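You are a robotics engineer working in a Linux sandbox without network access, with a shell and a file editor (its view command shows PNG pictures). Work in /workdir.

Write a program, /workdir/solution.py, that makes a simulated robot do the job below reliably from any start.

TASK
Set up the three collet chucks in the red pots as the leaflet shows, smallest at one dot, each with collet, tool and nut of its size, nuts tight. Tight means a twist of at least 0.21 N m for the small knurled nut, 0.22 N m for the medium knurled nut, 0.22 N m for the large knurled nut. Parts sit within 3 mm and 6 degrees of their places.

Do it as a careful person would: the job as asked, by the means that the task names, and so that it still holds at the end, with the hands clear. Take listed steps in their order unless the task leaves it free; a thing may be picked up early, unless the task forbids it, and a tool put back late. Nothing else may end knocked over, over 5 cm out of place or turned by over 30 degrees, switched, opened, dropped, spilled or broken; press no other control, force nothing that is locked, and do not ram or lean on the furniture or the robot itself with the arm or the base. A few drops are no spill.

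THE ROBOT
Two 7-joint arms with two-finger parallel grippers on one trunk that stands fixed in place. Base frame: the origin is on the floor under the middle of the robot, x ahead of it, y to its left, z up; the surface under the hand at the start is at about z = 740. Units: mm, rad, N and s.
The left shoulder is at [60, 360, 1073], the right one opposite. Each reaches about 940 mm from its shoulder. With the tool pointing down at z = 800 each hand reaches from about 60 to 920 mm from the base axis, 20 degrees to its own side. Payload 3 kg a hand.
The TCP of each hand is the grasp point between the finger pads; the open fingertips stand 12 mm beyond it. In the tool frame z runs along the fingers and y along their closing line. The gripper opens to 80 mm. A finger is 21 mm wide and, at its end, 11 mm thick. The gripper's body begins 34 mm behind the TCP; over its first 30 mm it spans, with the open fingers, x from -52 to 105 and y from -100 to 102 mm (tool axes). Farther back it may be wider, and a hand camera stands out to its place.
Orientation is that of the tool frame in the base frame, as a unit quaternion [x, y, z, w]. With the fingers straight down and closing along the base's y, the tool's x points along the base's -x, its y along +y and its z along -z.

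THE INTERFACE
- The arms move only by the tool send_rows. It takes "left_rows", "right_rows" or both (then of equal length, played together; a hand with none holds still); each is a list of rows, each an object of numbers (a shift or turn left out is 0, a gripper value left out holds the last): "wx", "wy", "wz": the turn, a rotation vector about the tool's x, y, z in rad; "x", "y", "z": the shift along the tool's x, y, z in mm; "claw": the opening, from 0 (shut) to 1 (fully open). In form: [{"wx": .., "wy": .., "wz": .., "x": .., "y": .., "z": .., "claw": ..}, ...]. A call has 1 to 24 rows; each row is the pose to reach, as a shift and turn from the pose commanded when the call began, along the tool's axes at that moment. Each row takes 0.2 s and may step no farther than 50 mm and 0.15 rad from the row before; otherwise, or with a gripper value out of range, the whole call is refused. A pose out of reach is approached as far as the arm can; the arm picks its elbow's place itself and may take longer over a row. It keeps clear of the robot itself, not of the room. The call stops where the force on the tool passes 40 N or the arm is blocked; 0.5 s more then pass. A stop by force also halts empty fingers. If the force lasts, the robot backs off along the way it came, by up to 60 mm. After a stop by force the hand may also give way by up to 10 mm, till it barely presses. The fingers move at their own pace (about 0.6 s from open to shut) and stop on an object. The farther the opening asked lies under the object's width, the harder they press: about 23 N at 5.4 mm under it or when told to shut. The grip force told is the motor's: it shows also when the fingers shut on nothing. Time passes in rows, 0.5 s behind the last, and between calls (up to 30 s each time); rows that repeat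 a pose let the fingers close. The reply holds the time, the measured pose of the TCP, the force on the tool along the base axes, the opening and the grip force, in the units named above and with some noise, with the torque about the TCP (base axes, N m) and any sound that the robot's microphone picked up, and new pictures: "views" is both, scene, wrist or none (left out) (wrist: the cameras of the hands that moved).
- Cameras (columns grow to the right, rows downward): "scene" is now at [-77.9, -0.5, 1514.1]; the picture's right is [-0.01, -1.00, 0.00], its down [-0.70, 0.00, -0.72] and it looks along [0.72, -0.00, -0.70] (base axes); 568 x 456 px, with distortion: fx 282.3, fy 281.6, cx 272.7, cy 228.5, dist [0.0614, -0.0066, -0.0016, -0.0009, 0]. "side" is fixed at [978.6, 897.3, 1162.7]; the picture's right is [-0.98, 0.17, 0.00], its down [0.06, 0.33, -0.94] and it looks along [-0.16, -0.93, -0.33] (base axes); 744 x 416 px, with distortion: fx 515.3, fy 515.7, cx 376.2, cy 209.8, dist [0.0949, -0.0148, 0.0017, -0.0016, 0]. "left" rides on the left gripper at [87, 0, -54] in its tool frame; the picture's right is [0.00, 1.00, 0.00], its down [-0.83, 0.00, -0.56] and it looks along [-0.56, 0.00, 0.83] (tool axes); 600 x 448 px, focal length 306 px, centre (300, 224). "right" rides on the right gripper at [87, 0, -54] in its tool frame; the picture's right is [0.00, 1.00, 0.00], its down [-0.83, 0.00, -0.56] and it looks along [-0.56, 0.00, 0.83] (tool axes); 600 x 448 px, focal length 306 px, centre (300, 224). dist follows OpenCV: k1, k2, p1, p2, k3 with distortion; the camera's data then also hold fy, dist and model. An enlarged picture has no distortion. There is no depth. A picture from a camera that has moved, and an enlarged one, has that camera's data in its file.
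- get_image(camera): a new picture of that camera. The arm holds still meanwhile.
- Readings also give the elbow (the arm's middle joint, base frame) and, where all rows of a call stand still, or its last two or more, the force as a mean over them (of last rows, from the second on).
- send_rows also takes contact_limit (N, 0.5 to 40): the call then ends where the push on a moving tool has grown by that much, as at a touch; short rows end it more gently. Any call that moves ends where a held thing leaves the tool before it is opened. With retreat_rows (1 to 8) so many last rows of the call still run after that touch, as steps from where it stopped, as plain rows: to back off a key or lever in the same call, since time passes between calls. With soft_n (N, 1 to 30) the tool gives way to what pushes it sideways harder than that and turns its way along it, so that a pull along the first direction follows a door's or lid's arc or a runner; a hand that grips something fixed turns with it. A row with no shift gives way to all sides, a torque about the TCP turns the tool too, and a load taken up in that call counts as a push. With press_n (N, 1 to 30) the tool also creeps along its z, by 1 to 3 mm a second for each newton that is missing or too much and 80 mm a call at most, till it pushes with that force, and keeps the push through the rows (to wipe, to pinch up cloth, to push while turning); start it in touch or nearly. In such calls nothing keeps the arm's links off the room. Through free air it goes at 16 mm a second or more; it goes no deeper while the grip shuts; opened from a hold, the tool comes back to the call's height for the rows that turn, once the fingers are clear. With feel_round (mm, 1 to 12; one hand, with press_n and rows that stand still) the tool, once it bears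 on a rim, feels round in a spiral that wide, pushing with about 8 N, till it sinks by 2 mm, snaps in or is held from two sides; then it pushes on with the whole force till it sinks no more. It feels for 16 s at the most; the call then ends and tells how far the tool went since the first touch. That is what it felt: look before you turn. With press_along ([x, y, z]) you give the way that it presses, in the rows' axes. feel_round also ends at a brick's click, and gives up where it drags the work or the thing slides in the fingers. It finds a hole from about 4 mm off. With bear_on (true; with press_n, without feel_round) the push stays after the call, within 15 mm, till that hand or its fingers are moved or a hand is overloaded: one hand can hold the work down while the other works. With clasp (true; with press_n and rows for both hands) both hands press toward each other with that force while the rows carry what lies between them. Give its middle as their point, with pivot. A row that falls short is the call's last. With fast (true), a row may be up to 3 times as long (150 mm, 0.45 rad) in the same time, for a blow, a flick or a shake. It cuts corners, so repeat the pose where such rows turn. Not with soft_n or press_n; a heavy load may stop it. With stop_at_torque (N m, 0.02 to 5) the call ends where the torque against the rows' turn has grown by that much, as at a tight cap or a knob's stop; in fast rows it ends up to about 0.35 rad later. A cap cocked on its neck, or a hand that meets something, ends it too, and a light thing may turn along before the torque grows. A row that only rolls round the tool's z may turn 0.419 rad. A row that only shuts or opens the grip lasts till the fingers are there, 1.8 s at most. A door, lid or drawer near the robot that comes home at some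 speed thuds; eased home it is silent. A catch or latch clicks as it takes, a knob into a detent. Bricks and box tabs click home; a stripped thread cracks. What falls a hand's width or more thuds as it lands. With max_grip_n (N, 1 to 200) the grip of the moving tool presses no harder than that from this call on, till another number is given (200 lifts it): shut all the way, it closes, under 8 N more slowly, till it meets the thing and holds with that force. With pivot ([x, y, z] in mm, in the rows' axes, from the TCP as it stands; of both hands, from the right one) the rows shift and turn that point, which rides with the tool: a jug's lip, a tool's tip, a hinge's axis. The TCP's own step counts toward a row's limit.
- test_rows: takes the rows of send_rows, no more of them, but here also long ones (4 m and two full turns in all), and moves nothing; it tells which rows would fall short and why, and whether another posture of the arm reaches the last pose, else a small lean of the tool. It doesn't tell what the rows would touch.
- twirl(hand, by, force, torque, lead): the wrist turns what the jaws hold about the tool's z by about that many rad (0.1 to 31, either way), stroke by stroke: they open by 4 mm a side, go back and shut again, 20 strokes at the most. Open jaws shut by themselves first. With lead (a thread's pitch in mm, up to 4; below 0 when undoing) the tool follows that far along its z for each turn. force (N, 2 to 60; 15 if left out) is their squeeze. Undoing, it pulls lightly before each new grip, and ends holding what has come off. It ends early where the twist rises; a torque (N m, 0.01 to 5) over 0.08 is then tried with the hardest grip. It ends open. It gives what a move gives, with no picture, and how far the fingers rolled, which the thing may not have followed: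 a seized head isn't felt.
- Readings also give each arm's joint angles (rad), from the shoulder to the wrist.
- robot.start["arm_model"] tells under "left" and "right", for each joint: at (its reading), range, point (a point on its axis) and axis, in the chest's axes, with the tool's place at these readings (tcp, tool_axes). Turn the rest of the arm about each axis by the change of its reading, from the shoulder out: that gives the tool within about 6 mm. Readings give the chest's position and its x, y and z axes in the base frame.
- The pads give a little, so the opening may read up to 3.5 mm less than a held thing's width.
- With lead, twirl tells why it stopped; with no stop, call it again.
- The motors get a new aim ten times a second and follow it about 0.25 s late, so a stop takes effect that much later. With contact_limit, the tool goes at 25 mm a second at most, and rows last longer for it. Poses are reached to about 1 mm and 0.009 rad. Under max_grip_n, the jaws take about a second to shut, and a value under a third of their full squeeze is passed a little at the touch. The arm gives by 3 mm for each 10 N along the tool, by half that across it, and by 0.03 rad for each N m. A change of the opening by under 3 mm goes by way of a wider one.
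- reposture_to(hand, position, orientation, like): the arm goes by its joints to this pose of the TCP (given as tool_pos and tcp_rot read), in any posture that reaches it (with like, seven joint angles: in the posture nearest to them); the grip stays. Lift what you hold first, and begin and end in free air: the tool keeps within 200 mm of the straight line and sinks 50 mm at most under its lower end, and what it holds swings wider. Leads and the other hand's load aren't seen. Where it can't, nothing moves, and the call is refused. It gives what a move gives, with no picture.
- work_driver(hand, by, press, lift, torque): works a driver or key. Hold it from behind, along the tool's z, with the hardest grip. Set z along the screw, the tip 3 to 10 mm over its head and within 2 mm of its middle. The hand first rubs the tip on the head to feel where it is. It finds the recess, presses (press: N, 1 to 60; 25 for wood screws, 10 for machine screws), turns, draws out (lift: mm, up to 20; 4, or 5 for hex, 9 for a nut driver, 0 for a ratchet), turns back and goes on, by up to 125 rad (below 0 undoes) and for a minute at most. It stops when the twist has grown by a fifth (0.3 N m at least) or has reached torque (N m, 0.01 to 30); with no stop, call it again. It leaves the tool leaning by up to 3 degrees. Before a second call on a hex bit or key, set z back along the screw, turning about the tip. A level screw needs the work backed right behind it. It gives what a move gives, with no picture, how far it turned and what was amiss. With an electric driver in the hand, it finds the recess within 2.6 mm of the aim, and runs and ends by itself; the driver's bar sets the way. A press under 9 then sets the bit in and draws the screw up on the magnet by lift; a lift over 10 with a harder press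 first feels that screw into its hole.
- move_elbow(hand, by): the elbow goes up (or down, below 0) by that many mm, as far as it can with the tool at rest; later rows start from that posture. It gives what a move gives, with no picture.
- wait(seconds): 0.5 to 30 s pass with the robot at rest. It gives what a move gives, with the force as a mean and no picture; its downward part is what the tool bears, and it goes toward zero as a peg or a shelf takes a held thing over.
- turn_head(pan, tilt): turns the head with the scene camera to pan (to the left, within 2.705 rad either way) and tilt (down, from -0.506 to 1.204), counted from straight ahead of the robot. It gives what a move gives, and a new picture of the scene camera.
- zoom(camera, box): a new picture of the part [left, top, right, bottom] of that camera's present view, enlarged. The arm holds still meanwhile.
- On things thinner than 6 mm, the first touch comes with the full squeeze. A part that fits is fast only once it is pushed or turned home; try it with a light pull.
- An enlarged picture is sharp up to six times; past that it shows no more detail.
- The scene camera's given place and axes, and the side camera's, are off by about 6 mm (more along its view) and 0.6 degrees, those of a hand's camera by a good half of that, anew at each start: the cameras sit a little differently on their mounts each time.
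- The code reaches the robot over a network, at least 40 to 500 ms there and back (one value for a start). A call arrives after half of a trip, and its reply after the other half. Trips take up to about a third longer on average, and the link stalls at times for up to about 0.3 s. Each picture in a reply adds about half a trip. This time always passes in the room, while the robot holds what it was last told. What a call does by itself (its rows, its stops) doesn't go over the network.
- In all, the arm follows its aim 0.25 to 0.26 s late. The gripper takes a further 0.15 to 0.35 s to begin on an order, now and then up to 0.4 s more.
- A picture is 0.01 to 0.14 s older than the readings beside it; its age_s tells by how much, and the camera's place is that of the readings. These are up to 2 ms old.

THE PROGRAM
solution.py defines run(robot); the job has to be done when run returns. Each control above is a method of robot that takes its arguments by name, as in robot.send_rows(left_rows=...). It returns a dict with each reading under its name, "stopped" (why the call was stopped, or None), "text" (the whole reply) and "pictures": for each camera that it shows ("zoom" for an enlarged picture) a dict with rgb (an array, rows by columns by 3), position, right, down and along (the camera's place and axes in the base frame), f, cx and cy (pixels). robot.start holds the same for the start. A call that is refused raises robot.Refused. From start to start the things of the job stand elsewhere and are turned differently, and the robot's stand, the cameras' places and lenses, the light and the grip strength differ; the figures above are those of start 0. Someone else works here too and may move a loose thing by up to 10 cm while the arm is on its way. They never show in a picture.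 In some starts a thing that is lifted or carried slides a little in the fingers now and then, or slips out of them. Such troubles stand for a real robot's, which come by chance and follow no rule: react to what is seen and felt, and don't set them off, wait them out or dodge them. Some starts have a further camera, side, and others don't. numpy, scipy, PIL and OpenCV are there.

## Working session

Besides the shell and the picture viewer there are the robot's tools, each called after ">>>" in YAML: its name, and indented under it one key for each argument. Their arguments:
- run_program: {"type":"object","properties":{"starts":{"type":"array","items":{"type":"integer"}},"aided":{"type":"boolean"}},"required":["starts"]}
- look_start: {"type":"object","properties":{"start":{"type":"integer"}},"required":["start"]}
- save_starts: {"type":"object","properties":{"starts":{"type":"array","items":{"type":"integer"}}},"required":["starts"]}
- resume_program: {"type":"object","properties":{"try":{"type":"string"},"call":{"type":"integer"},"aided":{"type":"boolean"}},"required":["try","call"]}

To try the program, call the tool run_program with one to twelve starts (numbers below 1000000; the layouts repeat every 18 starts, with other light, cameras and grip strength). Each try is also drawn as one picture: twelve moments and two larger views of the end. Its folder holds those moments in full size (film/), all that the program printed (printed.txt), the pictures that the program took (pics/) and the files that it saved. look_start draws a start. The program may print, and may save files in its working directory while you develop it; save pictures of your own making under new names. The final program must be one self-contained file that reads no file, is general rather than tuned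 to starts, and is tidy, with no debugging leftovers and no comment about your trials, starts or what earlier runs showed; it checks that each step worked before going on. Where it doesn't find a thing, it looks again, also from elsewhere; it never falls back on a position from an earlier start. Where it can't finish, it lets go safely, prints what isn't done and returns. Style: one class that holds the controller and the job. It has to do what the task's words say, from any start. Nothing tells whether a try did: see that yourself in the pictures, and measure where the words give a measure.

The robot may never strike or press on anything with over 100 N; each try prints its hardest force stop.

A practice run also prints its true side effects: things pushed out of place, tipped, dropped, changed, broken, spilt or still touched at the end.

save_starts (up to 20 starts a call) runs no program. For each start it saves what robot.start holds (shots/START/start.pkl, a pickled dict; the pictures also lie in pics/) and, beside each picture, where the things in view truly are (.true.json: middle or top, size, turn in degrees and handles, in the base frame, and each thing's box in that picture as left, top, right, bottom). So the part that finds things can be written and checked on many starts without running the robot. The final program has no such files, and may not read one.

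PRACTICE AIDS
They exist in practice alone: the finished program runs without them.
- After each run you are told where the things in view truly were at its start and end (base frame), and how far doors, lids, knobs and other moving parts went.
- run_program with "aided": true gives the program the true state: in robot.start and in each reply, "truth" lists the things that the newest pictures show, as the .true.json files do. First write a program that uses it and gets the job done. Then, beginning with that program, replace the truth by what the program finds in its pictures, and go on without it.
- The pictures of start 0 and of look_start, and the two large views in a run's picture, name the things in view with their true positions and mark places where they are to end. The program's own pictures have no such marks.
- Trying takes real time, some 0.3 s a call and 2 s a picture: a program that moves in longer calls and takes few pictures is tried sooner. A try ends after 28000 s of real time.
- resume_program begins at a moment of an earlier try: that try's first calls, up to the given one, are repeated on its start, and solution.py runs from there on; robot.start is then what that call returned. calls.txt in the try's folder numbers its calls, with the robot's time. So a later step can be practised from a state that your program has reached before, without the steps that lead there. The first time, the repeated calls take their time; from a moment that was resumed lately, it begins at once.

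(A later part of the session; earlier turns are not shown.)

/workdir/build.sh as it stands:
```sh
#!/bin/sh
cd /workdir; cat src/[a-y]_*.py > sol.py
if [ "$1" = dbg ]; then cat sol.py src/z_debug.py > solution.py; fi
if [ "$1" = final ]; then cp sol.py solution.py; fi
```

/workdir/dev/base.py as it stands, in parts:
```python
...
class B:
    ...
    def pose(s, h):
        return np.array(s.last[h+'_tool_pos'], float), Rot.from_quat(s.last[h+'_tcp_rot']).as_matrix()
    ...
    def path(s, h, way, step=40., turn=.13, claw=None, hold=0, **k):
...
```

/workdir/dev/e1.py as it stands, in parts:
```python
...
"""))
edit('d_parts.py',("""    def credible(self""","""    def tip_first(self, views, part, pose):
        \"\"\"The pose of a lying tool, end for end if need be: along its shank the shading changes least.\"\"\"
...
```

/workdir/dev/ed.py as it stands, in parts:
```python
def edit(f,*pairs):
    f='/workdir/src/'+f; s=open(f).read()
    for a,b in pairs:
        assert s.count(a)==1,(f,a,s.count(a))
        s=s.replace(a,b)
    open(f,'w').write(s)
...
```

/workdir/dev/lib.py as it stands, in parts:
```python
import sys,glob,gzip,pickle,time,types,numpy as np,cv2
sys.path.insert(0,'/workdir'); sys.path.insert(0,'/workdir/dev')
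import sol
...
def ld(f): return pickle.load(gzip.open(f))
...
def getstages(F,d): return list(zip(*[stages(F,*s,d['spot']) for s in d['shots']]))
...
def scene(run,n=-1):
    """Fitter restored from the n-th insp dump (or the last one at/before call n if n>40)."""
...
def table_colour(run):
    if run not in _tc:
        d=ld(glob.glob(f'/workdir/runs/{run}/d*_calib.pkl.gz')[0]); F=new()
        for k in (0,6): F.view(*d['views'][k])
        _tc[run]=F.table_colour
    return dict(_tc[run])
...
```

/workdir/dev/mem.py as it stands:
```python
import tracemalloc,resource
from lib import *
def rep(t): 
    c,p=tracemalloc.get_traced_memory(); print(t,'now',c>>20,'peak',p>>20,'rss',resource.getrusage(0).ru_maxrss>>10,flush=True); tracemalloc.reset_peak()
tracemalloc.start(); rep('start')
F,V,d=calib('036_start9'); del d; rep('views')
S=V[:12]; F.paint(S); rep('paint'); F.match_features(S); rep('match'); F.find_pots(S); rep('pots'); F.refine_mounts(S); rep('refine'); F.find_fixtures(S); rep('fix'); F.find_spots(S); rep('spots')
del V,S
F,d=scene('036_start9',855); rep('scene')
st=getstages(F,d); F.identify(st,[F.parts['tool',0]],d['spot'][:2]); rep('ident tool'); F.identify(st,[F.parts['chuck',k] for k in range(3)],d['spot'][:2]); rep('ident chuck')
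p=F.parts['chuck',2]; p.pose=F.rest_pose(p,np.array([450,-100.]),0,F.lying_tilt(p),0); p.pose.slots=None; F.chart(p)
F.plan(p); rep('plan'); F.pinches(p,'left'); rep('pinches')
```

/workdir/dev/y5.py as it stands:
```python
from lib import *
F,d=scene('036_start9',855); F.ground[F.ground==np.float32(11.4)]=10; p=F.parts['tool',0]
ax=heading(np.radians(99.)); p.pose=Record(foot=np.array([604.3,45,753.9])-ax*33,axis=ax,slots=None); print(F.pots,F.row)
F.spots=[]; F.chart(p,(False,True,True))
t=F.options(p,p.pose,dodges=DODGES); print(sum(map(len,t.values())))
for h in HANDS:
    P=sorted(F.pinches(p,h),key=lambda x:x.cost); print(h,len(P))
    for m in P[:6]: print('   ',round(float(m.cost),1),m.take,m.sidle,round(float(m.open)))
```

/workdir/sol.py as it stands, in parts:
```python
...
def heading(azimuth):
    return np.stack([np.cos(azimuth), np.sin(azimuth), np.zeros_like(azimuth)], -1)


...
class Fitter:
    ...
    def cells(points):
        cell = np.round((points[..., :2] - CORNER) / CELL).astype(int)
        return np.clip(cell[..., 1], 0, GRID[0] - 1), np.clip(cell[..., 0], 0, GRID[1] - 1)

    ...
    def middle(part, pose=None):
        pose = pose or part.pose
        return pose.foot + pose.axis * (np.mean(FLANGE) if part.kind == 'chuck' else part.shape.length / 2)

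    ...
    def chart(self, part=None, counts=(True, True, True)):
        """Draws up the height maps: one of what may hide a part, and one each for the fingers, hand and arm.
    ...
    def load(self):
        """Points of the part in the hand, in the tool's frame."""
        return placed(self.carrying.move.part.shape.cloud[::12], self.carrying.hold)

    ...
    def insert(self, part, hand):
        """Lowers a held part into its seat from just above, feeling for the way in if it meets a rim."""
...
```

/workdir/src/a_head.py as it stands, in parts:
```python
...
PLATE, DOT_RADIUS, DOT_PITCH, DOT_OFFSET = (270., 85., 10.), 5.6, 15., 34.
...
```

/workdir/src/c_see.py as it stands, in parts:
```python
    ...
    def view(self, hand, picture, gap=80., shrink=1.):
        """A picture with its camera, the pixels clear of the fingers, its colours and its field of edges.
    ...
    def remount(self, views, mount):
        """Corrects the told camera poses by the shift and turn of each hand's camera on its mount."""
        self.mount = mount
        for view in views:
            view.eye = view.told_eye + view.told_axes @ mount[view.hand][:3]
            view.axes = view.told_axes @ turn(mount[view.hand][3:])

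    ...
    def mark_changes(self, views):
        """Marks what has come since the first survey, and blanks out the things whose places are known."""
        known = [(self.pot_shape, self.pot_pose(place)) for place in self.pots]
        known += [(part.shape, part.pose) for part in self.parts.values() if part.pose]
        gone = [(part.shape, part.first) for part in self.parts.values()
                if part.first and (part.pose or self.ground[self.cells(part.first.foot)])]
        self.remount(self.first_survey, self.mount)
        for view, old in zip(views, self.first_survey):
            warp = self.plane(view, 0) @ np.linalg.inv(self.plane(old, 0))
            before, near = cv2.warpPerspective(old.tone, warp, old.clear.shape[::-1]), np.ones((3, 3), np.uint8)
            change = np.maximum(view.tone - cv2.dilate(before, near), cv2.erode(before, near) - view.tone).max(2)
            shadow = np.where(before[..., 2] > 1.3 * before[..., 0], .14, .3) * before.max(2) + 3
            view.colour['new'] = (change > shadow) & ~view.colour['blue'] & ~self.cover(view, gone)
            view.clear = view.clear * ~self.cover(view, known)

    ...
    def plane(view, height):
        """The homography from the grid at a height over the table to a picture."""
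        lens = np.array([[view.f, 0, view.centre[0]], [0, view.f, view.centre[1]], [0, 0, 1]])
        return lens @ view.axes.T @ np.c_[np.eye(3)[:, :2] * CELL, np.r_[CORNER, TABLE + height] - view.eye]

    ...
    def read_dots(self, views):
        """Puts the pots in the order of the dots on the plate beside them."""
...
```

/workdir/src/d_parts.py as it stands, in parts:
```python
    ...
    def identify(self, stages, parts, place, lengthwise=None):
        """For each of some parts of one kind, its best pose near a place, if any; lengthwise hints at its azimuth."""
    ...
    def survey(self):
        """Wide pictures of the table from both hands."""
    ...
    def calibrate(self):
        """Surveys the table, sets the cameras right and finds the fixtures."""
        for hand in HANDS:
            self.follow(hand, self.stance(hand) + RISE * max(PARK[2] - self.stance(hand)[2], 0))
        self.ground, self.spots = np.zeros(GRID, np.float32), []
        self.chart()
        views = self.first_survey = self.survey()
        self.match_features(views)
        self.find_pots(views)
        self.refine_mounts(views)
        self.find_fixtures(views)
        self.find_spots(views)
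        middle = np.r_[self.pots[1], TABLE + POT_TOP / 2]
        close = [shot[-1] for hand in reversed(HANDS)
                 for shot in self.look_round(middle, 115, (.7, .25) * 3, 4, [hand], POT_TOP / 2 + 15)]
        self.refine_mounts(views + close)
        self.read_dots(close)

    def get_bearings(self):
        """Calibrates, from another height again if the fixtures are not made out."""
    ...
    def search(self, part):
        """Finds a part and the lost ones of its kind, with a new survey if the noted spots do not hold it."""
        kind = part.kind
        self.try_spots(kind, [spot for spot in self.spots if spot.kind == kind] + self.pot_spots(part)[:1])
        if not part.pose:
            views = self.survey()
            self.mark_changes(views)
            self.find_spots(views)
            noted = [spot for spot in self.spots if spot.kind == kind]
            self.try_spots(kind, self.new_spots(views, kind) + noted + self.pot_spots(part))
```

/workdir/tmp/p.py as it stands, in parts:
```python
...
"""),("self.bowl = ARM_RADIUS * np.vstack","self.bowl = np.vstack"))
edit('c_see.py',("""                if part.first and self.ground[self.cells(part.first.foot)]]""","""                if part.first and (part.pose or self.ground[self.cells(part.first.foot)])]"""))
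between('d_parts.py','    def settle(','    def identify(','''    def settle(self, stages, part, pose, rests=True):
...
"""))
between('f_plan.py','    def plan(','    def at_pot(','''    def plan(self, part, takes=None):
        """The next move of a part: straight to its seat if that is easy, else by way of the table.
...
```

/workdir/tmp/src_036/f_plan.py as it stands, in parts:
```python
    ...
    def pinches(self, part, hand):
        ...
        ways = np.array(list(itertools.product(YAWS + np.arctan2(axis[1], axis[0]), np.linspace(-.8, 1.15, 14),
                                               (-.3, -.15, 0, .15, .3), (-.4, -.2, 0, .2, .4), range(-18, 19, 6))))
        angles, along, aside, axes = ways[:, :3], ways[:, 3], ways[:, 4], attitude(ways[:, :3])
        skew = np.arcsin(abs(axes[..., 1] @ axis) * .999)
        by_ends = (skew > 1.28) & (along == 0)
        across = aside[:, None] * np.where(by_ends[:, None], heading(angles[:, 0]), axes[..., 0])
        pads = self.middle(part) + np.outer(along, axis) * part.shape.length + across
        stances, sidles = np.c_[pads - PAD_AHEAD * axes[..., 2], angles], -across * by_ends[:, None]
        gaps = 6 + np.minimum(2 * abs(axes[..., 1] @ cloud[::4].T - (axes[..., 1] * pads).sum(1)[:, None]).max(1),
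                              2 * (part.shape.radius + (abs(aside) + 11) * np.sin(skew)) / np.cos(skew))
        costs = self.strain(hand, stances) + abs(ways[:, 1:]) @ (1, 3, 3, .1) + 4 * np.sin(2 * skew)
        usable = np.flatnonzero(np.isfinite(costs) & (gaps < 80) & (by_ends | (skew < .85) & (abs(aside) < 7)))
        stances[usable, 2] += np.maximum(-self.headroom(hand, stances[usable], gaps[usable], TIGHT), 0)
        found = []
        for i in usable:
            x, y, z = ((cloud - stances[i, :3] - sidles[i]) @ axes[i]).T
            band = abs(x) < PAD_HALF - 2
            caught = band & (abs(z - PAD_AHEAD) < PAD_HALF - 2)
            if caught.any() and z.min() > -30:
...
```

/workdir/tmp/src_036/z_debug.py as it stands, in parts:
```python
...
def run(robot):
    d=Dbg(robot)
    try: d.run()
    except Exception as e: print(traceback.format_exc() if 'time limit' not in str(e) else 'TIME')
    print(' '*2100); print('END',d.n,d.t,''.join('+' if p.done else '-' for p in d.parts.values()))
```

```bash
cd /workdir && cat > tmp/e.py <<'E'
import sys,re; sys.path.insert(0,'/workdir/dev')
from ed import *
edit('f_plan.py',("""        gaps = 6 + np.minimum(2 * abs(axes[..., 1] @ cloud[::4].T - (axes[..., 1] * pads).sum(1)[:, None]).max(1),
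                              2 * (part.shape.radius + (abs(aside) + 11) * np.sin(skew)) / np.cos(skew))
""","""        reach = np.max([abs(((part.pose.foot + axis * z - pads) * axes[..., 1]).sum(1)) + r * np.cos(skew)
                        for r, z in part.shape.skin], 0)
        gaps = 6 + 2 * np.minimum(reach, (part.shape.radius + (abs(aside) + 11) * np.sin(skew)) / np.cos(skew))
"""))
edit('d_parts.py',("        views = self.first_survey = self.survey()\n","        views = self.survey()\n"),
("""        self.read_dots(close)
""","""        self.read_dots(close)
        self.first_survey = [Record(tone=view.tone, plane=self.plane(view, 0)) for view in views]
"""))
edit('c_see.py',("""        self.remount(self.first_survey, self.mount)
""",""),("""            warp = self.plane(view, 0) @ np.linalg.inv(self.plane(old, 0))
            before, near = cv2.warpPerspective(old.tone, warp, old.clear.shape[::-1]), np.ones((3, 3), np.uint8)
""","""            warp = self.plane(view, 0) @ np.linalg.inv(old.plane)
            before, near = cv2.warpPerspective(old.tone, warp, view.clear.shape[::-1]), np.ones((3, 3), np.uint8)
"""))
edit('z_debug.py',("print('END',d.n,d.t,","import resource; print('END',resource.getrusage(0).ru_maxrss>>10,'MB',d.n,d.t,"))
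E
python3 tmp/e.py; ./build.sh; export OMP_NUM_THREADS=1 OPENBLAS_NUM_THREADS=1; timeout 500 python3 dev/mem.py | tail -2; timeout 300 python3 dev/y5.py | head -8
cat > dev/y6.py <<'E'
from lib import *
# regression: tool inspections with no lying tool near: compare with stored fits
L=set(pickle.load(open('/workdir/tmp/lying_tools.pkl','rb'))); n=0; seen=set()
for i,f in enumerate(sorted(glob.glob('/workdir/runs/029*/d*_insp.pkl.gz')+glob.glob('/workdir/runs/036*/d*_insp.pkl.gz')+glob.glob('/workdir/runs/027*/d*_insp.pkl.gz'))):
    if f in L or i%2!=int(sys.argv[1]): continue
    d=ld(f)
    if d['keys'][0][0]!='tool': continue
    if np.linalg.norm(np.vstack([d['pots'],d['holes']['tool']])-d['spot'][:2],axis=1).min()<10: continue
    run=f.split('/')[3]; F,d=scene(run,int(f.split('/d')[-1][:4])); F.table_colour=table_colour(run); F.heights=d['heights'].astype(np.float32)
    F.ground[F.ground==np.float32(11.4)]=PLATE[2]; F.heights[abs(F.heights-11.4)<.02]=10
    ps=[F.parts[k] for k in d['keys']]; q=F.identify(getstages(F,d),ps,d['spot'][:2],d.get('lengthwise')); n+=1
    if any(q) or any(d['fits']): print(f[14:-12],d['spot'].round(),'old',[x and (round(x.match,2),round(x.merit)) for x in d['fits']],'new',[x and (round(x.match,2),round(x.merit)) for x in q],flush=True)
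print(n)
E
(timeout 500 python3 dev/y6.py 0 > tmp/o0 2>&1 & timeout 500 python3 dev/y6.py 1 > tmp/o1 2>&1; wait); cat tmp/o0 tmp/o1 | sed 's/np.float64//g'
```

```text
plan now 37 peak 65 rss 374
pinches now 40 peak 78 rss 374
[[570.25 189.6 ]
 [570.2   99.75]
 [570.07   9.9 ]] -1.5718287500408457
0
left 8
    2.9 [623.62  48.06 763.01  -2.98  -0.5    0.  ] [-17.78  -2.82   0.  ] 72
    5.1 [623.31  43.   763.11  -3.25  -0.35   0.  ] [-17.9    1.88   0.  ] 72
    5.2 [623.46  42.99 761.85  -0.1    0.4    0.  ] [-17.9    1.88  -0.  ] 72
5
4
```

```bash
cd /workdir && cat > dev/y7.py <<'E'
from lib import *
rng=np.random.default_rng(int(sys.argv[1])); fs=sorted(glob.glob('/workdir/runs/036*/d*_insp.pkl.gz')+glob.glob('/workdir/runs/034*/d*_insp.pkl.gz')); rng.shuffle(fs); n=0; best=[]
for f in fs:
    d=ld(f)
    if d['keys'][0][0] not in('chuck',) or n>=25: continue
    run=f.split('/')[3]; F,d=scene(run,int(f.split('/d')[-1][:4])); F.table_colour=table_colour(run)
    F.ground[F.ground==np.float32(11.4)]=PLATE[2]
    for k,q in zip(d['keys'],d['fits']):
        if q and q.merit==max(x.merit for x in d['fits'] if x): F.parts[k].pose=q
    F.chart(); a=rng.uniform(0,6.3); place=d['spot'][:2]+42*heading(a)[:2]
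    ps=[F.parts['tool',k] for k in range(3)]; q=F.identify(getstages(F,d),ps,place,a+np.pi/2); n+=1
    if any(q): print(f[14:-12],place.round(),F.ground[F.cells(place)],'new',[x and (round(float(x.match),2),round(x.merit),F.middle(p,x).round()) for p,x in zip(ps,q)],flush=True)
print(n)
E
export OMP_NUM_THREADS=1 OPENBLAS_NUM_THREADS=1
(timeout 250 python3 dev/y7.py 0 > tmp/o0 2>&1 & timeout 250 python3 dev/y7.py 1 > tmp/o1 2>&1; wait); cat tmp/o0 tmp/o1
echo OLD; cp sol.py tmp/sol_new.py; cat tmp/src_036/[a-y]_*.py > sol.py; (timeout 250 python3 dev/y7.py 0 > tmp/o0 2>&1 & timeout 250 python3 dev/y7.py 1 > tmp/o1 2>&1; wait); cat tmp/o0 tmp/o1; ./build.sh
```

```text
034_start62/d0239 [532.  78.] 10.0 new [(0.32, 5, array([551.,  85., 773.])), None, None]
25
036_start86/d0170 [600.  69.] 10.0 new [(0.29, 4, array([588.,  65., 773.])), None, None]
034_start71/d0343 [561. -48.] 10.0 new [None, None, (0.35, 5, array([557., -66., 776.]))]
034_start54/d0248 [772.  35.] 10.0 new [None, None, (0.28, 6, array([768.,  48., 743.]))]
25
OLD
034_start62/d0239 [532.  78.] 11.4 new [(0.32, 5, array([551.,  85., 773.])), None, None]
036_start73/d0237 [689. -78.] 11.4 new [None, None, (0.65, 23, array([676., -80., 746.]))]
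034_start54/d0141 [ 860. -323.] 58.0 new [None, (0.32, 11, array([ 881., -336.,  809.])), None]
25
034_start65/d0203 [481. 154.] 11.4 new [None, None, (0.63, 20, array([483., 148., 746.]))]
036_start86/d0170 [600.  69.] 11.4 new [(0.29, 4, array([588.,  65., 773.])), None, None]
034_start71/d0343 [561. -48.] 11.4 new [None, None, (0.35, 5, array([557., -66., 776.]))]
034_start62/d0170 [544. 272.] 11.4 new [(0.3, 5, array([560., 262., 752.])), None, None]
034_start54/d0248 [772.  35.] 11.4 new [None, None, (0.51, 5, array([765.,  48., 746.]))]
25
```

```bash
cd /workdir && sed -i "s/^LIMIT=.*/LIMIT=4200; TIGHTEN=(0,1,2); DROP={'tool'}; FAILCAL=0/" src/z_debug.py && ./build.sh dbg && python3 -c "import solution"
```

```text
(no output)
```

>>> run_program:
  starts: [9,84,10,87,73,75,59,61]
  aided: true

```text
start 9: the program ran to its end; ended at 1956 s after 998 calls; force stops 0; side effects: none; picture: runs/037_start9/film.png
truly, at the start (base frame, mm): small collet chuck middle [580.0, 476.0, 791.0], turned 127.0 degrees; small gold collet middle [514.0, -182.0, 754.0], turned -147.0 degrees; black twist drill middle [660.0, -236.0, 778.0], turned -90.0 degrees; medium collet chuck middle [706.0, 444.0, 791.0], turned 26.0 degrees; medium gold collet middle [601.0, -265.0, 756.0], turned -164.0 degrees; silver edge finder middle [660.0, -124.0, 780.0], turned -50.0 degrees; large collet chuck middle [469.0, 449.0, 791.0], turned -92.0 degrees; large gold collet middle [495.0, -114.0, 757.0], turned 148.0 degrees; grey spot drill middle [660.0, -180.0, 781.0], turned -10.0 degrees; small knurled nut middle [404.0, -310.0, 751.0], turned -168.0 degrees; medium knurled nut middle [393.0, 58.0, 751.0], turned 92.0 degrees; large knurled nut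 middle [408.0, -207.0, 751.0], turned 34.0 degrees; leaflet middle [911.0, 46.0, 873.0], turned -79.0 degrees
truly, at the end (base frame, mm): small collet chuck middle [570.0, 190.0, 805.0], turned 89.0 degrees; small gold collet middle [570.0, 190.0, 852.0], turned -151.0 degrees; black twist drill middle [570.0, 190.0, 871.0], turned 149.0 degrees; medium collet chuck middle [570.0, 100.0, 805.0], turned 91.0 degrees; medium gold collet middle [570.0, 100.0, 850.0], turned -164.0 degrees; silver edge finder middle [570.0, 100.0, 869.0], turned -49.0 degrees; large collet chuck middle [571.0, 10.0, 805.0], turned -91.0 degrees; large gold collet middle [570.0, 10.0, 849.0], turned 146.0 degrees; grey spot drill middle [571.0, 9.0, 868.0], turned -3.0 degrees; small knurled nut middle [570.0, 190.0, 859.0], turned 84.0 degrees; medium knurled nut middle [570.0, 100.0, 859.0], turned 44.0 degrees; large knurled nut middle [571.0, 10.0, 859.0], turned 27.0 degrees
e 0.33 False 0.21 [84.0, 44.0, 27.0]
[978 1924s]   stroke 0.33 False 0.18 [84.0, 44.0, 27.0]
[982 1933s]   stroke 0.23 True -0.05 [84.0, 44.0, 27.0]
[983 1934s]   wring 0.23 10 strokes
[995 1947s]  = large nut [571.  10. 859.] t0 m0.41 E[-0.5 -0.3  0.2] tt0
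The large nut took a twist of 0.23 N m.
[995 1947s] TIGHT large nut phi 21.0
All three chucks are set up.
                                                                                                                                                                                                                                                                                                                                                                                                                                                                                                                                                                                                                                                                                                                                                                                                                                                                                                                                                                                                                                                                                                                                                                                                                                                                                                                                                                                                                                                                                                                                                                                                                                                                                                                                                                                                                                                                                                                                                                                                                                                                                                                                                                                    
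END 408 MB 998 1955.5 ++++++++++++

start 84: the program ran to its end; ended at 1948 s after 1242 calls; force stops 0; side effects: none; picture: runs/037_start84/film.png
truly, at the start (base frame, mm): small collet chuck middle [655.0, 103.0, 791.0], turned -128.0 degrees; small gold collet middle [468.0, -131.0, 754.0], turned -103.0 degrees; black twist drill middle [660.0, -236.0, 778.0], turned -90.0 degrees; medium collet chuck middle [720.0, 228.0, 791.0], turned 29.0 degrees; medium gold collet middle [600.0, -390.0, 756.0], turned 16.0 degrees; silver edge finder middle [660.0, -124.0, 780.0], turned -50.0 degrees; large collet chuck middle [440.0, 89.0, 791.0], turned -134.0 degrees; large gold collet middle [654.0, -19.0, 757.0], turned -129.0 degrees; grey spot drill middle [660.0, -180.0, 781.0], turned -10.0 degrees; small knurled nut middle [484.0, -293.0, 751.0], turned -136.0 degrees; medium knurled nut middle [495.0, -57.0, 751.0], turned -16.0 degrees; large knurled nut middle [402.0, -83.0, 751.0], turned -88.0 degrees; leaflet middle [935.0, 48.0, 873.0], turned -85.0 degrees
truly, at the end (base frame, mm): small collet chuck middle [571.0, 190.0, 805.0], turned -91.0 degrees; small gold collet middle [571.0, 190.0, 852.0], turned -87.0 degrees; black twist drill middle [833.0, 53.0, 744.0], turned 1.0 degrees; medium collet chuck middle [570.0, 100.0, 805.0], turned 90.0 degrees; medium gold collet middle [570.0, 100.0, 850.0], turned 24.0 degrees; silver edge finder middle [570.0, 100.0, 869.0], turned -49.0 degrees; large collet chuck middle [569.0, 10.0, 805.0], turned -90.0 degrees; large gold collet middle [569.0, 10.0, 849.0], turned -133.0 degrees; grey spot drill middle [569.0, 10.0, 868.0], turned -5.0 degrees; small knurled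 nut middle [484.0, -293.0, 751.0], turned -136.0 degrees; medium knurled nut middle [570.0, 100.0, 859.0], turned -30.0 degrees; large knurled nut middle [569.0, 10.0, 859.0], turned -106.0 degrees
[-136.0, -30.0, -105.0]
[1224 1923s]   stroke 0.33 True 0.05 [-136.0, -30.0, -105.0]
[1228 1928s]   stroke 0.33 True 0.05 [-136.0, -30.0, -106.0]
[1229 1929s]   wring 0.33 4 strokes
[1240 1941s]  = large nut [569.  10. 859.] t0 m0.47 E[ 0.4 -0.  -0.1] tt0
The large nut took a twist of 0.33 N m.
[1240 1941s] TIGHT large nut phi 18.0
All three chucks are set up.
                                                                                                                                                                                                                                                                                                                                                                                                                                                                                                                                                                                                                                                                                                                                                                                                                                                                                                                                                                                                                                                                                                                                                                                                                                                                                                                                                                                                                                                                                                                                                                                                                                                                                                                                                                                                                                                                                                              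                                                                                                                                                                                                                                                                      
END 408 MB 1242 1947.5 ++++++++++++

start 10: the program ran to its end; ended at 1901 s after 1152 calls; force stops 0; side effects: none; picture: runs/037_start10/film.png
truly, at the start (base frame, mm): small collet chuck middle [665.0, 245.0, 791.0], turned -51.0 degrees; small gold collet middle [600.0, -180.0, 759.0], turned -90.0 degrees; black twist drill middle [710.0, -236.0, 778.0], turned -90.0 degrees; medium collet chuck middle [722.0, 106.0, 791.0], turned 53.0 degrees; medium gold collet middle [569.0, -241.0, 756.0], turned -18.0 degrees; silver edge finder middle [710.0, -124.0, 780.0], turned -50.0 degrees; large collet chuck middle [519.0, 242.0, 791.0], turned -124.0 degrees; large gold collet middle [535.0, -74.0, 757.0], turned 174.0 degrees; grey spot drill middle [710.0, -180.0, 781.0], turned -10.0 degrees; small knurled nut middle [507.0, -245.0, 751.0], turned 172.0 degrees; medium knurled nut middle [448.0, 24.0, 751.0], turned 92.0 degrees; large knurled nut middle [453.0, -133.0, 751.0], turned -5.0 degrees
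truly, at the end (base frame, mm): small collet chuck middle [620.0, 190.0, 805.0], turned -91.0 degrees; small gold collet middle [620.0, 190.0, 852.0], turned 115.0 degrees; black twist drill middle [620.0, 190.0, 871.0], turned 28.0 degrees; medium collet chuck middle [620.0, 100.0, 805.0], turned 89.0 degrees; medium gold collet middle [620.0, 100.0, 850.0], turned 29.0 degrees; silver edge finder middle [620.0, 100.0, 869.0], turned -48.0 degrees; large collet chuck middle [620.0, 10.0, 805.0], turned -89.0 degrees; large gold collet middle [620.0, 10.0, 849.0], turned 174.0 degrees; grey spot drill middle [880.0, -94.0, 746.0], turned 67.0 degrees; small knurled nut middle [620.0, 190.0, 859.0], turned 93.0 degrees; medium knurled nut middle [620.0, 100.0, 859.0], turned 72.0 degrees; large knurled nut middle [453.0, -133.0, 751.0], turned -5.0 degrees
lse 0.15 [93.0, 72.0, -5.0]
[1133 1872s]   stroke 0.33 False 0.16 [93.0, 72.0, -5.0]
[1137 1880s]   stroke 0.23 True -0.01 [93.0, 72.0, -5.0]
[1138 1881s]   wring 0.23 10 strokes
[1150 1894s]  = medium nut [620. 100. 859.] t1 m0.42 E[ 0.4 -0.2  0.3] tt0
The medium nut took a twist of 0.23 N m.
[1150 1894s] TIGHT medium nut phi 18.0
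All three chucks are set up.
                                                                                                                                                                                                                                                                                                                                                                                                                                                                                                                                                                                                                                                                                                                                                                                                                                                                                                                                                                                                                                                                                                                                                                                                                                                                                                                                                                                                                                                                                                                                                                                                                                                                                                                                                                                                                                                                                                                                                                                                                                                                                                                                                                                    
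END 409 MB 1152 1900.6 ++++++++++++

start 87: the program ran to its end; ended at 2376 s after 1257 calls; force stops 0; side effects: none; picture: runs/037_start87/film.png
truly, at the start (base frame, mm): small collet chuck middle [674.0, 480.0, 791.0], turned 76.0 degrees; small gold collet middle [649.0, -96.0, 754.0], turned 31.0 degrees; black twist drill middle [710.0, -186.0, 778.0], turned -90.0 degrees; medium collet chuck middle [749.0, 209.0, 791.0], turned 1.0 degrees; medium gold collet middle [636.0, -190.0, 756.0], turned -53.0 degrees; silver edge finder middle [710.0, -74.0, 780.0], turned -50.0 degrees; large collet chuck middle [488.0, 209.0, 791.0], turned 63.0 degrees; large gold collet middle [544.0, -20.0, 757.0], turned -180.0 degrees; grey spot drill middle [710.0, -130.0, 781.0], turned -10.0 degrees; small knurled nut middle [533.0, -266.0, 751.0], turned 174.0 degrees; medium knurled nut middle [448.0, -100.0, 751.0], turned 105.0 degrees; large knurled nut middle [497.0, -172.0, 751.0], turned -50.0 degrees; leaflet middle [943.0, 58.0, 873.0], turned -93.0 degrees
truly, at the end (base frame, mm): small collet chuck middle [619.0, 240.0, 805.0], turned 90.0 degrees; small gold collet middle [620.0, 240.0, 852.0], turned 166.0 degrees; black twist drill middle [620.0, 240.0, 871.0], turned 99.0 degrees; medium collet chuck middle [620.0, 150.0, 805.0], turned 90.0 degrees; medium gold collet middle [620.0, 150.0, 850.0], turned -54.0 degrees; silver edge finder middle [620.0, 150.0, 869.0], turned -180.0 degrees; large collet chuck middle [620.0, 60.0, 805.0], turned 90.0 degrees; large gold collet middle [620.0, 60.0, 849.0], turned 179.0 degrees; grey spot drill middle [620.0, 60.0, 868.0], turned 39.0 degrees; small knurled nut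 middle [619.0, 240.0, 859.0], turned -65.0 degrees; medium knurled nut middle [620.0, 150.0, 859.0], turned 89.0 degrees; large knurled nut middle [620.0, 60.0, 859.0], turned -70.0 degrees
e 0.04 [-65.0, 89.0, -67.0]
[1237 2341s]   stroke 0.33 True -0.03 [-65.0, 89.0, -68.0]
[1241 2347s]   stroke 0.33 True -0.04 [-65.0, 89.0, -70.0]
[1242 2349s]   wring 0.33 4 strokes
[1254 2366s]  = large nut [620.  60. 859.] t0 m0.43 E[-0.3 -0.   0.1] tt0
The large nut took a twist of 0.33 N m.
[1254 2366s] TIGHT large nut phi 20.0
All three chucks are set up.
                                                                                                                                                                                                                                                                                                                                                                                                                                                                                                                                                                                                                                                                                                                                                                                                                                                                                                                                                                                                                                                                                                                                                                                                                                                                                                                                                                                                                                                                                                                                                                                                                                                                                                                                                                                                                                                                                                                      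                                                                                                                                                                                                                                                              
END 408 MB 1257 2375.3 ++++++++++++

start 73: the program ran to its end; ended at 1837 s after 1037 calls; force stops 0; side effects: none; picture: runs/037_start73/film.png
truly, at the start (base frame, mm): small collet chuck middle [598.0, 212.0, 791.0], turned -50.0 degrees; small gold collet middle [591.0, -215.0, 754.0], turned -178.0 degrees; black twist drill middle [760.0, -286.0, 778.0], turned -90.0 degrees; medium collet chuck middle [790.0, 105.0, 791.0], turned -112.0 degrees; medium gold collet middle [790.0, -407.0, 756.0], turned -130.0 degrees; silver edge finder middle [760.0, -174.0, 780.0], turned -50.0 degrees; large collet chuck middle [518.0, 15.0, 791.0], turned 88.0 degrees; large gold collet middle [511.0, -97.0, 757.0], turned 169.0 degrees; grey spot drill middle [760.0, -230.0, 781.0], turned -10.0 degrees; small knurled nut middle [540.0, -313.0, 751.0], turned 72.0 degrees; medium knurled nut middle [505.0, -152.0, 751.0], turned -60.0 degrees; large knurled nut middle [530.0, -231.0, 751.0], turned -63.0 degrees
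truly, at the end (base frame, mm): small collet chuck middle [670.0, 140.0, 805.0], turned -90.0 degrees; small gold collet middle [670.0, 140.0, 852.0], turned 88.0 degrees; black twist drill middle [670.0, 140.0, 871.0], turned -142.0 degrees; medium collet chuck middle [670.0, 50.0, 805.0], turned 90.0 degrees; medium gold collet middle [670.0, 50.0, 850.0], turned -146.0 degrees; silver edge finder middle [670.0, 50.0, 869.0], turned -6.0 degrees; large collet chuck middle [670.0, -40.0, 805.0], turned 90.0 degrees; large gold collet middle [669.0, -40.0, 849.0], turned 167.0 degrees; grey spot drill middle [670.0, -40.0, 868.0], turned -11.0 degrees; small knurled nut middle [670.0, 140.0, 859.0], turned -56.0 degrees; medium knurled nut middle [670.0, 50.0, 859.0], turned -61.0 degrees; large knurled nut middle [670.0, -40.0, 859.0], turned -85.0 degrees
.03 [-56.0, -61.0, -83.0]
[1017 1809s]   stroke 0.33 True -0.01 [-56.0, -61.0, -84.0]
[1021 1814s]   stroke 0.33 True -0.07 [-56.0, -61.0, -85.0]
[1022 1815s]   wring 0.33 4 strokes
[1034 1830s]  = large nut [670. -40. 860.] t0 m0.38 E[-0.2 -0.3  0.5] tt0
The large nut took a twist of 0.33 N m.
[1034 1830s] TIGHT large nut phi 16.0
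All three chucks are set up.
                                                                                                                                                                                                                                                                                                                                                                                                                                                                                                                                                                                                                                                                                                                                                                                                                                                                                                                                                                                                                                                                                                                                                                                                                                                                                                                                                                                                                                                                                                                                                                                                                                                                                                                                                                                                                                                                                                                                                                                                                                                                                                                                                                                    
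END 409 MB 1037 1836.7 ++++++++++++

start 75: the program ran to its end; ended at 1618 s after 1059 calls; force stops 0; side effects: none; picture: runs/037_start75/film.png
truly, at the start (base frame, mm): small collet chuck middle [749.0, 29.0, 791.0], turned -92.0 degrees; small gold collet middle [632.0, -239.0, 754.0], turned -29.0 degrees; black twist drill middle [710.0, -336.0, 778.0], turned -90.0 degrees; medium collet chuck middle [801.0, 163.0, 791.0], turned 19.0 degrees; medium gold collet middle [658.0, -335.0, 756.0], turned -157.0 degrees; silver edge finder middle [710.0, -224.0, 780.0], turned -50.0 degrees; large collet chuck middle [576.0, 151.0, 791.0], turned 87.0 degrees; large gold collet middle [719.0, -142.0, 757.0], turned 166.0 degrees; grey spot drill middle [710.0, -280.0, 781.0], turned -10.0 degrees; small knurled nut middle [518.0, -388.0, 751.0], turned -79.0 degrees; medium knurled nut middle [485.0, -61.0, 751.0], turned 178.0 degrees; large knurled nut middle [532.0, -313.0, 751.0], turned -70.0 degrees
truly, at the end (base frame, mm): small collet chuck middle [620.0, 90.0, 805.0], turned 91.0 degrees; small gold collet middle [620.0, 90.0, 852.0], turned -24.0 degrees; black twist drill middle [620.0, 90.0, 871.0], turned -64.0 degrees; medium collet chuck middle [620.0, 0.0, 805.0], turned 90.0 degrees; medium gold collet middle [619.0, 0.0, 850.0], turned -157.0 degrees; silver edge finder middle [863.0, 31.0, 745.0], turned 18.0 degrees; large collet chuck middle [619.0, -90.0, 805.0], turned 90.0 degrees; large gold collet middle [620.0, -90.0, 849.0], turned 176.0 degrees; grey spot drill middle [620.0, -90.0, 868.0], turned 138.0 degrees; small knurled nut middle [620.0, 90.0, 859.0], turned -124.0 degrees; medium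 knurled nut middle [485.0, -61.0, 751.0], turned 178.0 degrees; large knurled nut middle [619.0, -90.0, 859.0], turned -89.0 degrees
02 [-124.0, 178.0, -86.0]
[1041 1598s]   stroke 0.33 True 0.0 [-124.0, 178.0, -87.0]
[1045 1602s]   stroke 0.33 True -0.02 [-124.0, 178.0, -89.0]
[1046 1603s]   wring 0.33 4 strokes
[1057 1612s]  = large nut [619. -90. 859.] t0 m0.38 E[ 0.1  0.2 -0.1] tt0
The large nut took a twist of 0.33 N m.
[1057 1612s] TIGHT large nut phi 19.0
All three chucks are set up.
                                                                                                                                                                                                                                                                                                                                                                                                                                                                                                                                                                                                                                                                                                                                                                                                                                                                                                                                                                                                                                                                                                                                                                                                                                                                                                                                                                                                                                                                                                                                                                                                                                                                                                                                                                                                                                                                                                                                                                               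                                                                                                                                                                                                     
END 408 MB 1059 1617.8 ++++++++++++

start 59: the program ran to its end; ended at 2071 s after 1105 calls; force stops 0; side effects: none; picture: runs/037_start59/film.png
truly, at the start (base frame, mm): small collet chuck middle [644.0, 408.0, 762.0], turned -60.0 degrees; small gold collet middle [654.0, -143.0, 754.0], turned -162.0 degrees; black twist drill middle [710.0, -286.0, 778.0], turned -90.0 degrees; medium collet chuck middle [767.0, 297.0, 791.0], turned -70.0 degrees; medium gold collet middle [638.0, -275.0, 756.0], turned -34.0 degrees; silver edge finder middle [710.0, -174.0, 780.0], turned -50.0 degrees; large collet chuck middle [525.0, 300.0, 800.0], turned -50.0 degrees; large gold collet middle [484.0, -133.0, 757.0], turned 73.0 degrees; grey spot drill middle [710.0, -230.0, 781.0], turned -10.0 degrees; small knurled nut middle [508.0, -352.0, 751.0], turned -6.0 degrees; medium knurled nut middle [450.0, -47.0, 751.0], turned 28.0 degrees; large knurled nut middle [511.0, -270.0, 751.0], turned -101.0 degrees; leaflet middle [895.0, -2.0, 873.0], turned -91.0 degrees
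truly, at the end (base frame, mm): small collet chuck middle [620.0, 140.0, 805.0], turned -91.0 degrees; small gold collet middle [620.0, 140.0, 852.0], turned -106.0 degrees; black twist drill middle [620.0, 140.0, 871.0], turned 9.0 degrees; medium collet chuck middle [620.0, 50.0, 805.0], turned -89.0 degrees; medium gold collet middle [620.0, 50.0, 850.0], turned -33.0 degrees; silver edge finder middle [620.0, 50.0, 869.0], turned -47.0 degrees; large collet chuck middle [620.0, -40.0, 805.0], turned -90.0 degrees; large gold collet middle [620.0, -40.0, 849.0], turned 74.0 degrees; grey spot drill middle [620.0, -40.0, 868.0], turned 109.0 degrees; small knurled nut middle [620.0, 140.0, 859.0], turned -104.0 degrees; medium knurled nut middle [620.0, 50.0, 859.0], turned 10.0 degrees; large knurled nut middle [620.0, -40.0, 859.0], turned -70.0 degrees
0.03 [-104.0, 10.0, -70.0]
[1086 2042s]   stroke 0.33 True -0.03 [-104.0, 10.0, -70.0]
[1090 2049s]   stroke 0.33 True 0.01 [-104.0, 10.0, -70.0]
[1091 2051s]   wring 0.33 4 strokes
[1102 2064s]  = large nut [620. -40. 859.] t1 m0.41 E[-0.   0.   0.2] tt0
The large nut took a twist of 0.33 N m.
[1102 2064s] TIGHT large nut phi 14.0
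All three chucks are set up.
                                                                                                                                                                                                                                                                                                                                                                                                                                                                                                                                                                                                                                                                                                                                                                                                                                                                                                                                                                                                                                                                                                                                                                                                                                                                                                                                                                                                                                                                                                                                                                                                                                                                                                                                                                                                                                                                                                                                                                                                                                                                                                                                                                                    
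END 408 MB 1105 2071.4 ++++++++++++

start 61: the program ran to its end; ended at 1824 s after 1177 calls; force stops 0; side effects: none; picture: runs/037_start61/film.png
truly, at the start (base frame, mm): small collet chuck middle [727.0, 75.0, 791.0], turned 81.0 degrees; small gold collet middle [660.0, -206.0, 754.0], turned 129.0 degrees; black twist drill middle [710.0, -336.0, 778.0], turned -90.0 degrees; medium collet chuck middle [748.0, 148.0, 791.0], turned -158.0 degrees; medium gold collet middle [678.0, -427.0, 756.0], turned -88.0 degrees; silver edge finder middle [710.0, -224.0, 780.0], turned -50.0 degrees; large collet chuck middle [488.0, 109.0, 762.0], turned -108.0 degrees; large gold collet middle [600.0, -224.0, 762.0], turned -90.0 degrees; grey spot drill middle [710.0, -280.0, 781.0], turned -10.0 degrees; small knurled nut middle [525.0, -235.0, 751.0], turned 174.0 degrees; medium knurled nut middle [498.0, -152.0, 751.0], turned 123.0 degrees; large knurled nut middle [519.0, -325.0, 751.0], turned 87.0 degrees
truly, at the end (base frame, mm): small collet chuck middle [620.0, 90.0, 805.0], turned 90.0 degrees; small gold collet middle [620.0, 90.0, 852.0], turned 114.0 degrees; black twist drill middle [825.0, -69.0, 744.0], turned -158.0 degrees; medium collet chuck middle [619.0, 0.0, 805.0], turned 90.0 degrees; medium gold collet middle [620.0, 0.0, 850.0], turned -32.0 degrees; silver edge finder middle [620.0, 0.0, 869.0], turned -81.0 degrees; large collet chuck middle [620.0, -90.0, 805.0], turned -90.0 degrees; large gold collet middle [620.0, -90.0, 849.0], turned -91.0 degrees; grey spot drill middle [620.0, -90.0, 868.0], turned -10.0 degrees; small knurled nut middle [530.0, -171.0, 751.0], turned 166.0 degrees;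 medium knurled nut middle [619.0, 0.0, 859.0], turned 109.0 degrees; large knurled nut middle [620.0, -90.0, 859.0], turned 68.0 degrees
rue 0.08 [166.0, 109.0, 70.0]
[1158 1800s]   stroke 0.33 True -0.01 [166.0, 109.0, 68.0]
[1162 1805s]   stroke 0.33 True 0.0 [166.0, 109.0, 68.0]
[1163 1806s]   wring 0.33 4 strokes
[1174 1818s]  = large nut [620. -90. 859.] t0 m0.41 E[-0.1  0.   0.2] tt0
The large nut took a twist of 0.33 N m.
[1174 1818s] TIGHT large nut phi 19.0
All three chucks are set up.
                                                                                                                                                                                                                                                                                                                                                                                                                                                                                                                                                                                                                                                                                                                                                                                                                                                                                                                                                                                                                                                                                                                                                                                                                                                                                                                                                                                                                                                                                                                                                                                                                                                                                                                                                                                                                                                                                                                                                                           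                                                                                                                                                                                                         
END 408 MB 1177 1824.5 ++++++++++++
```

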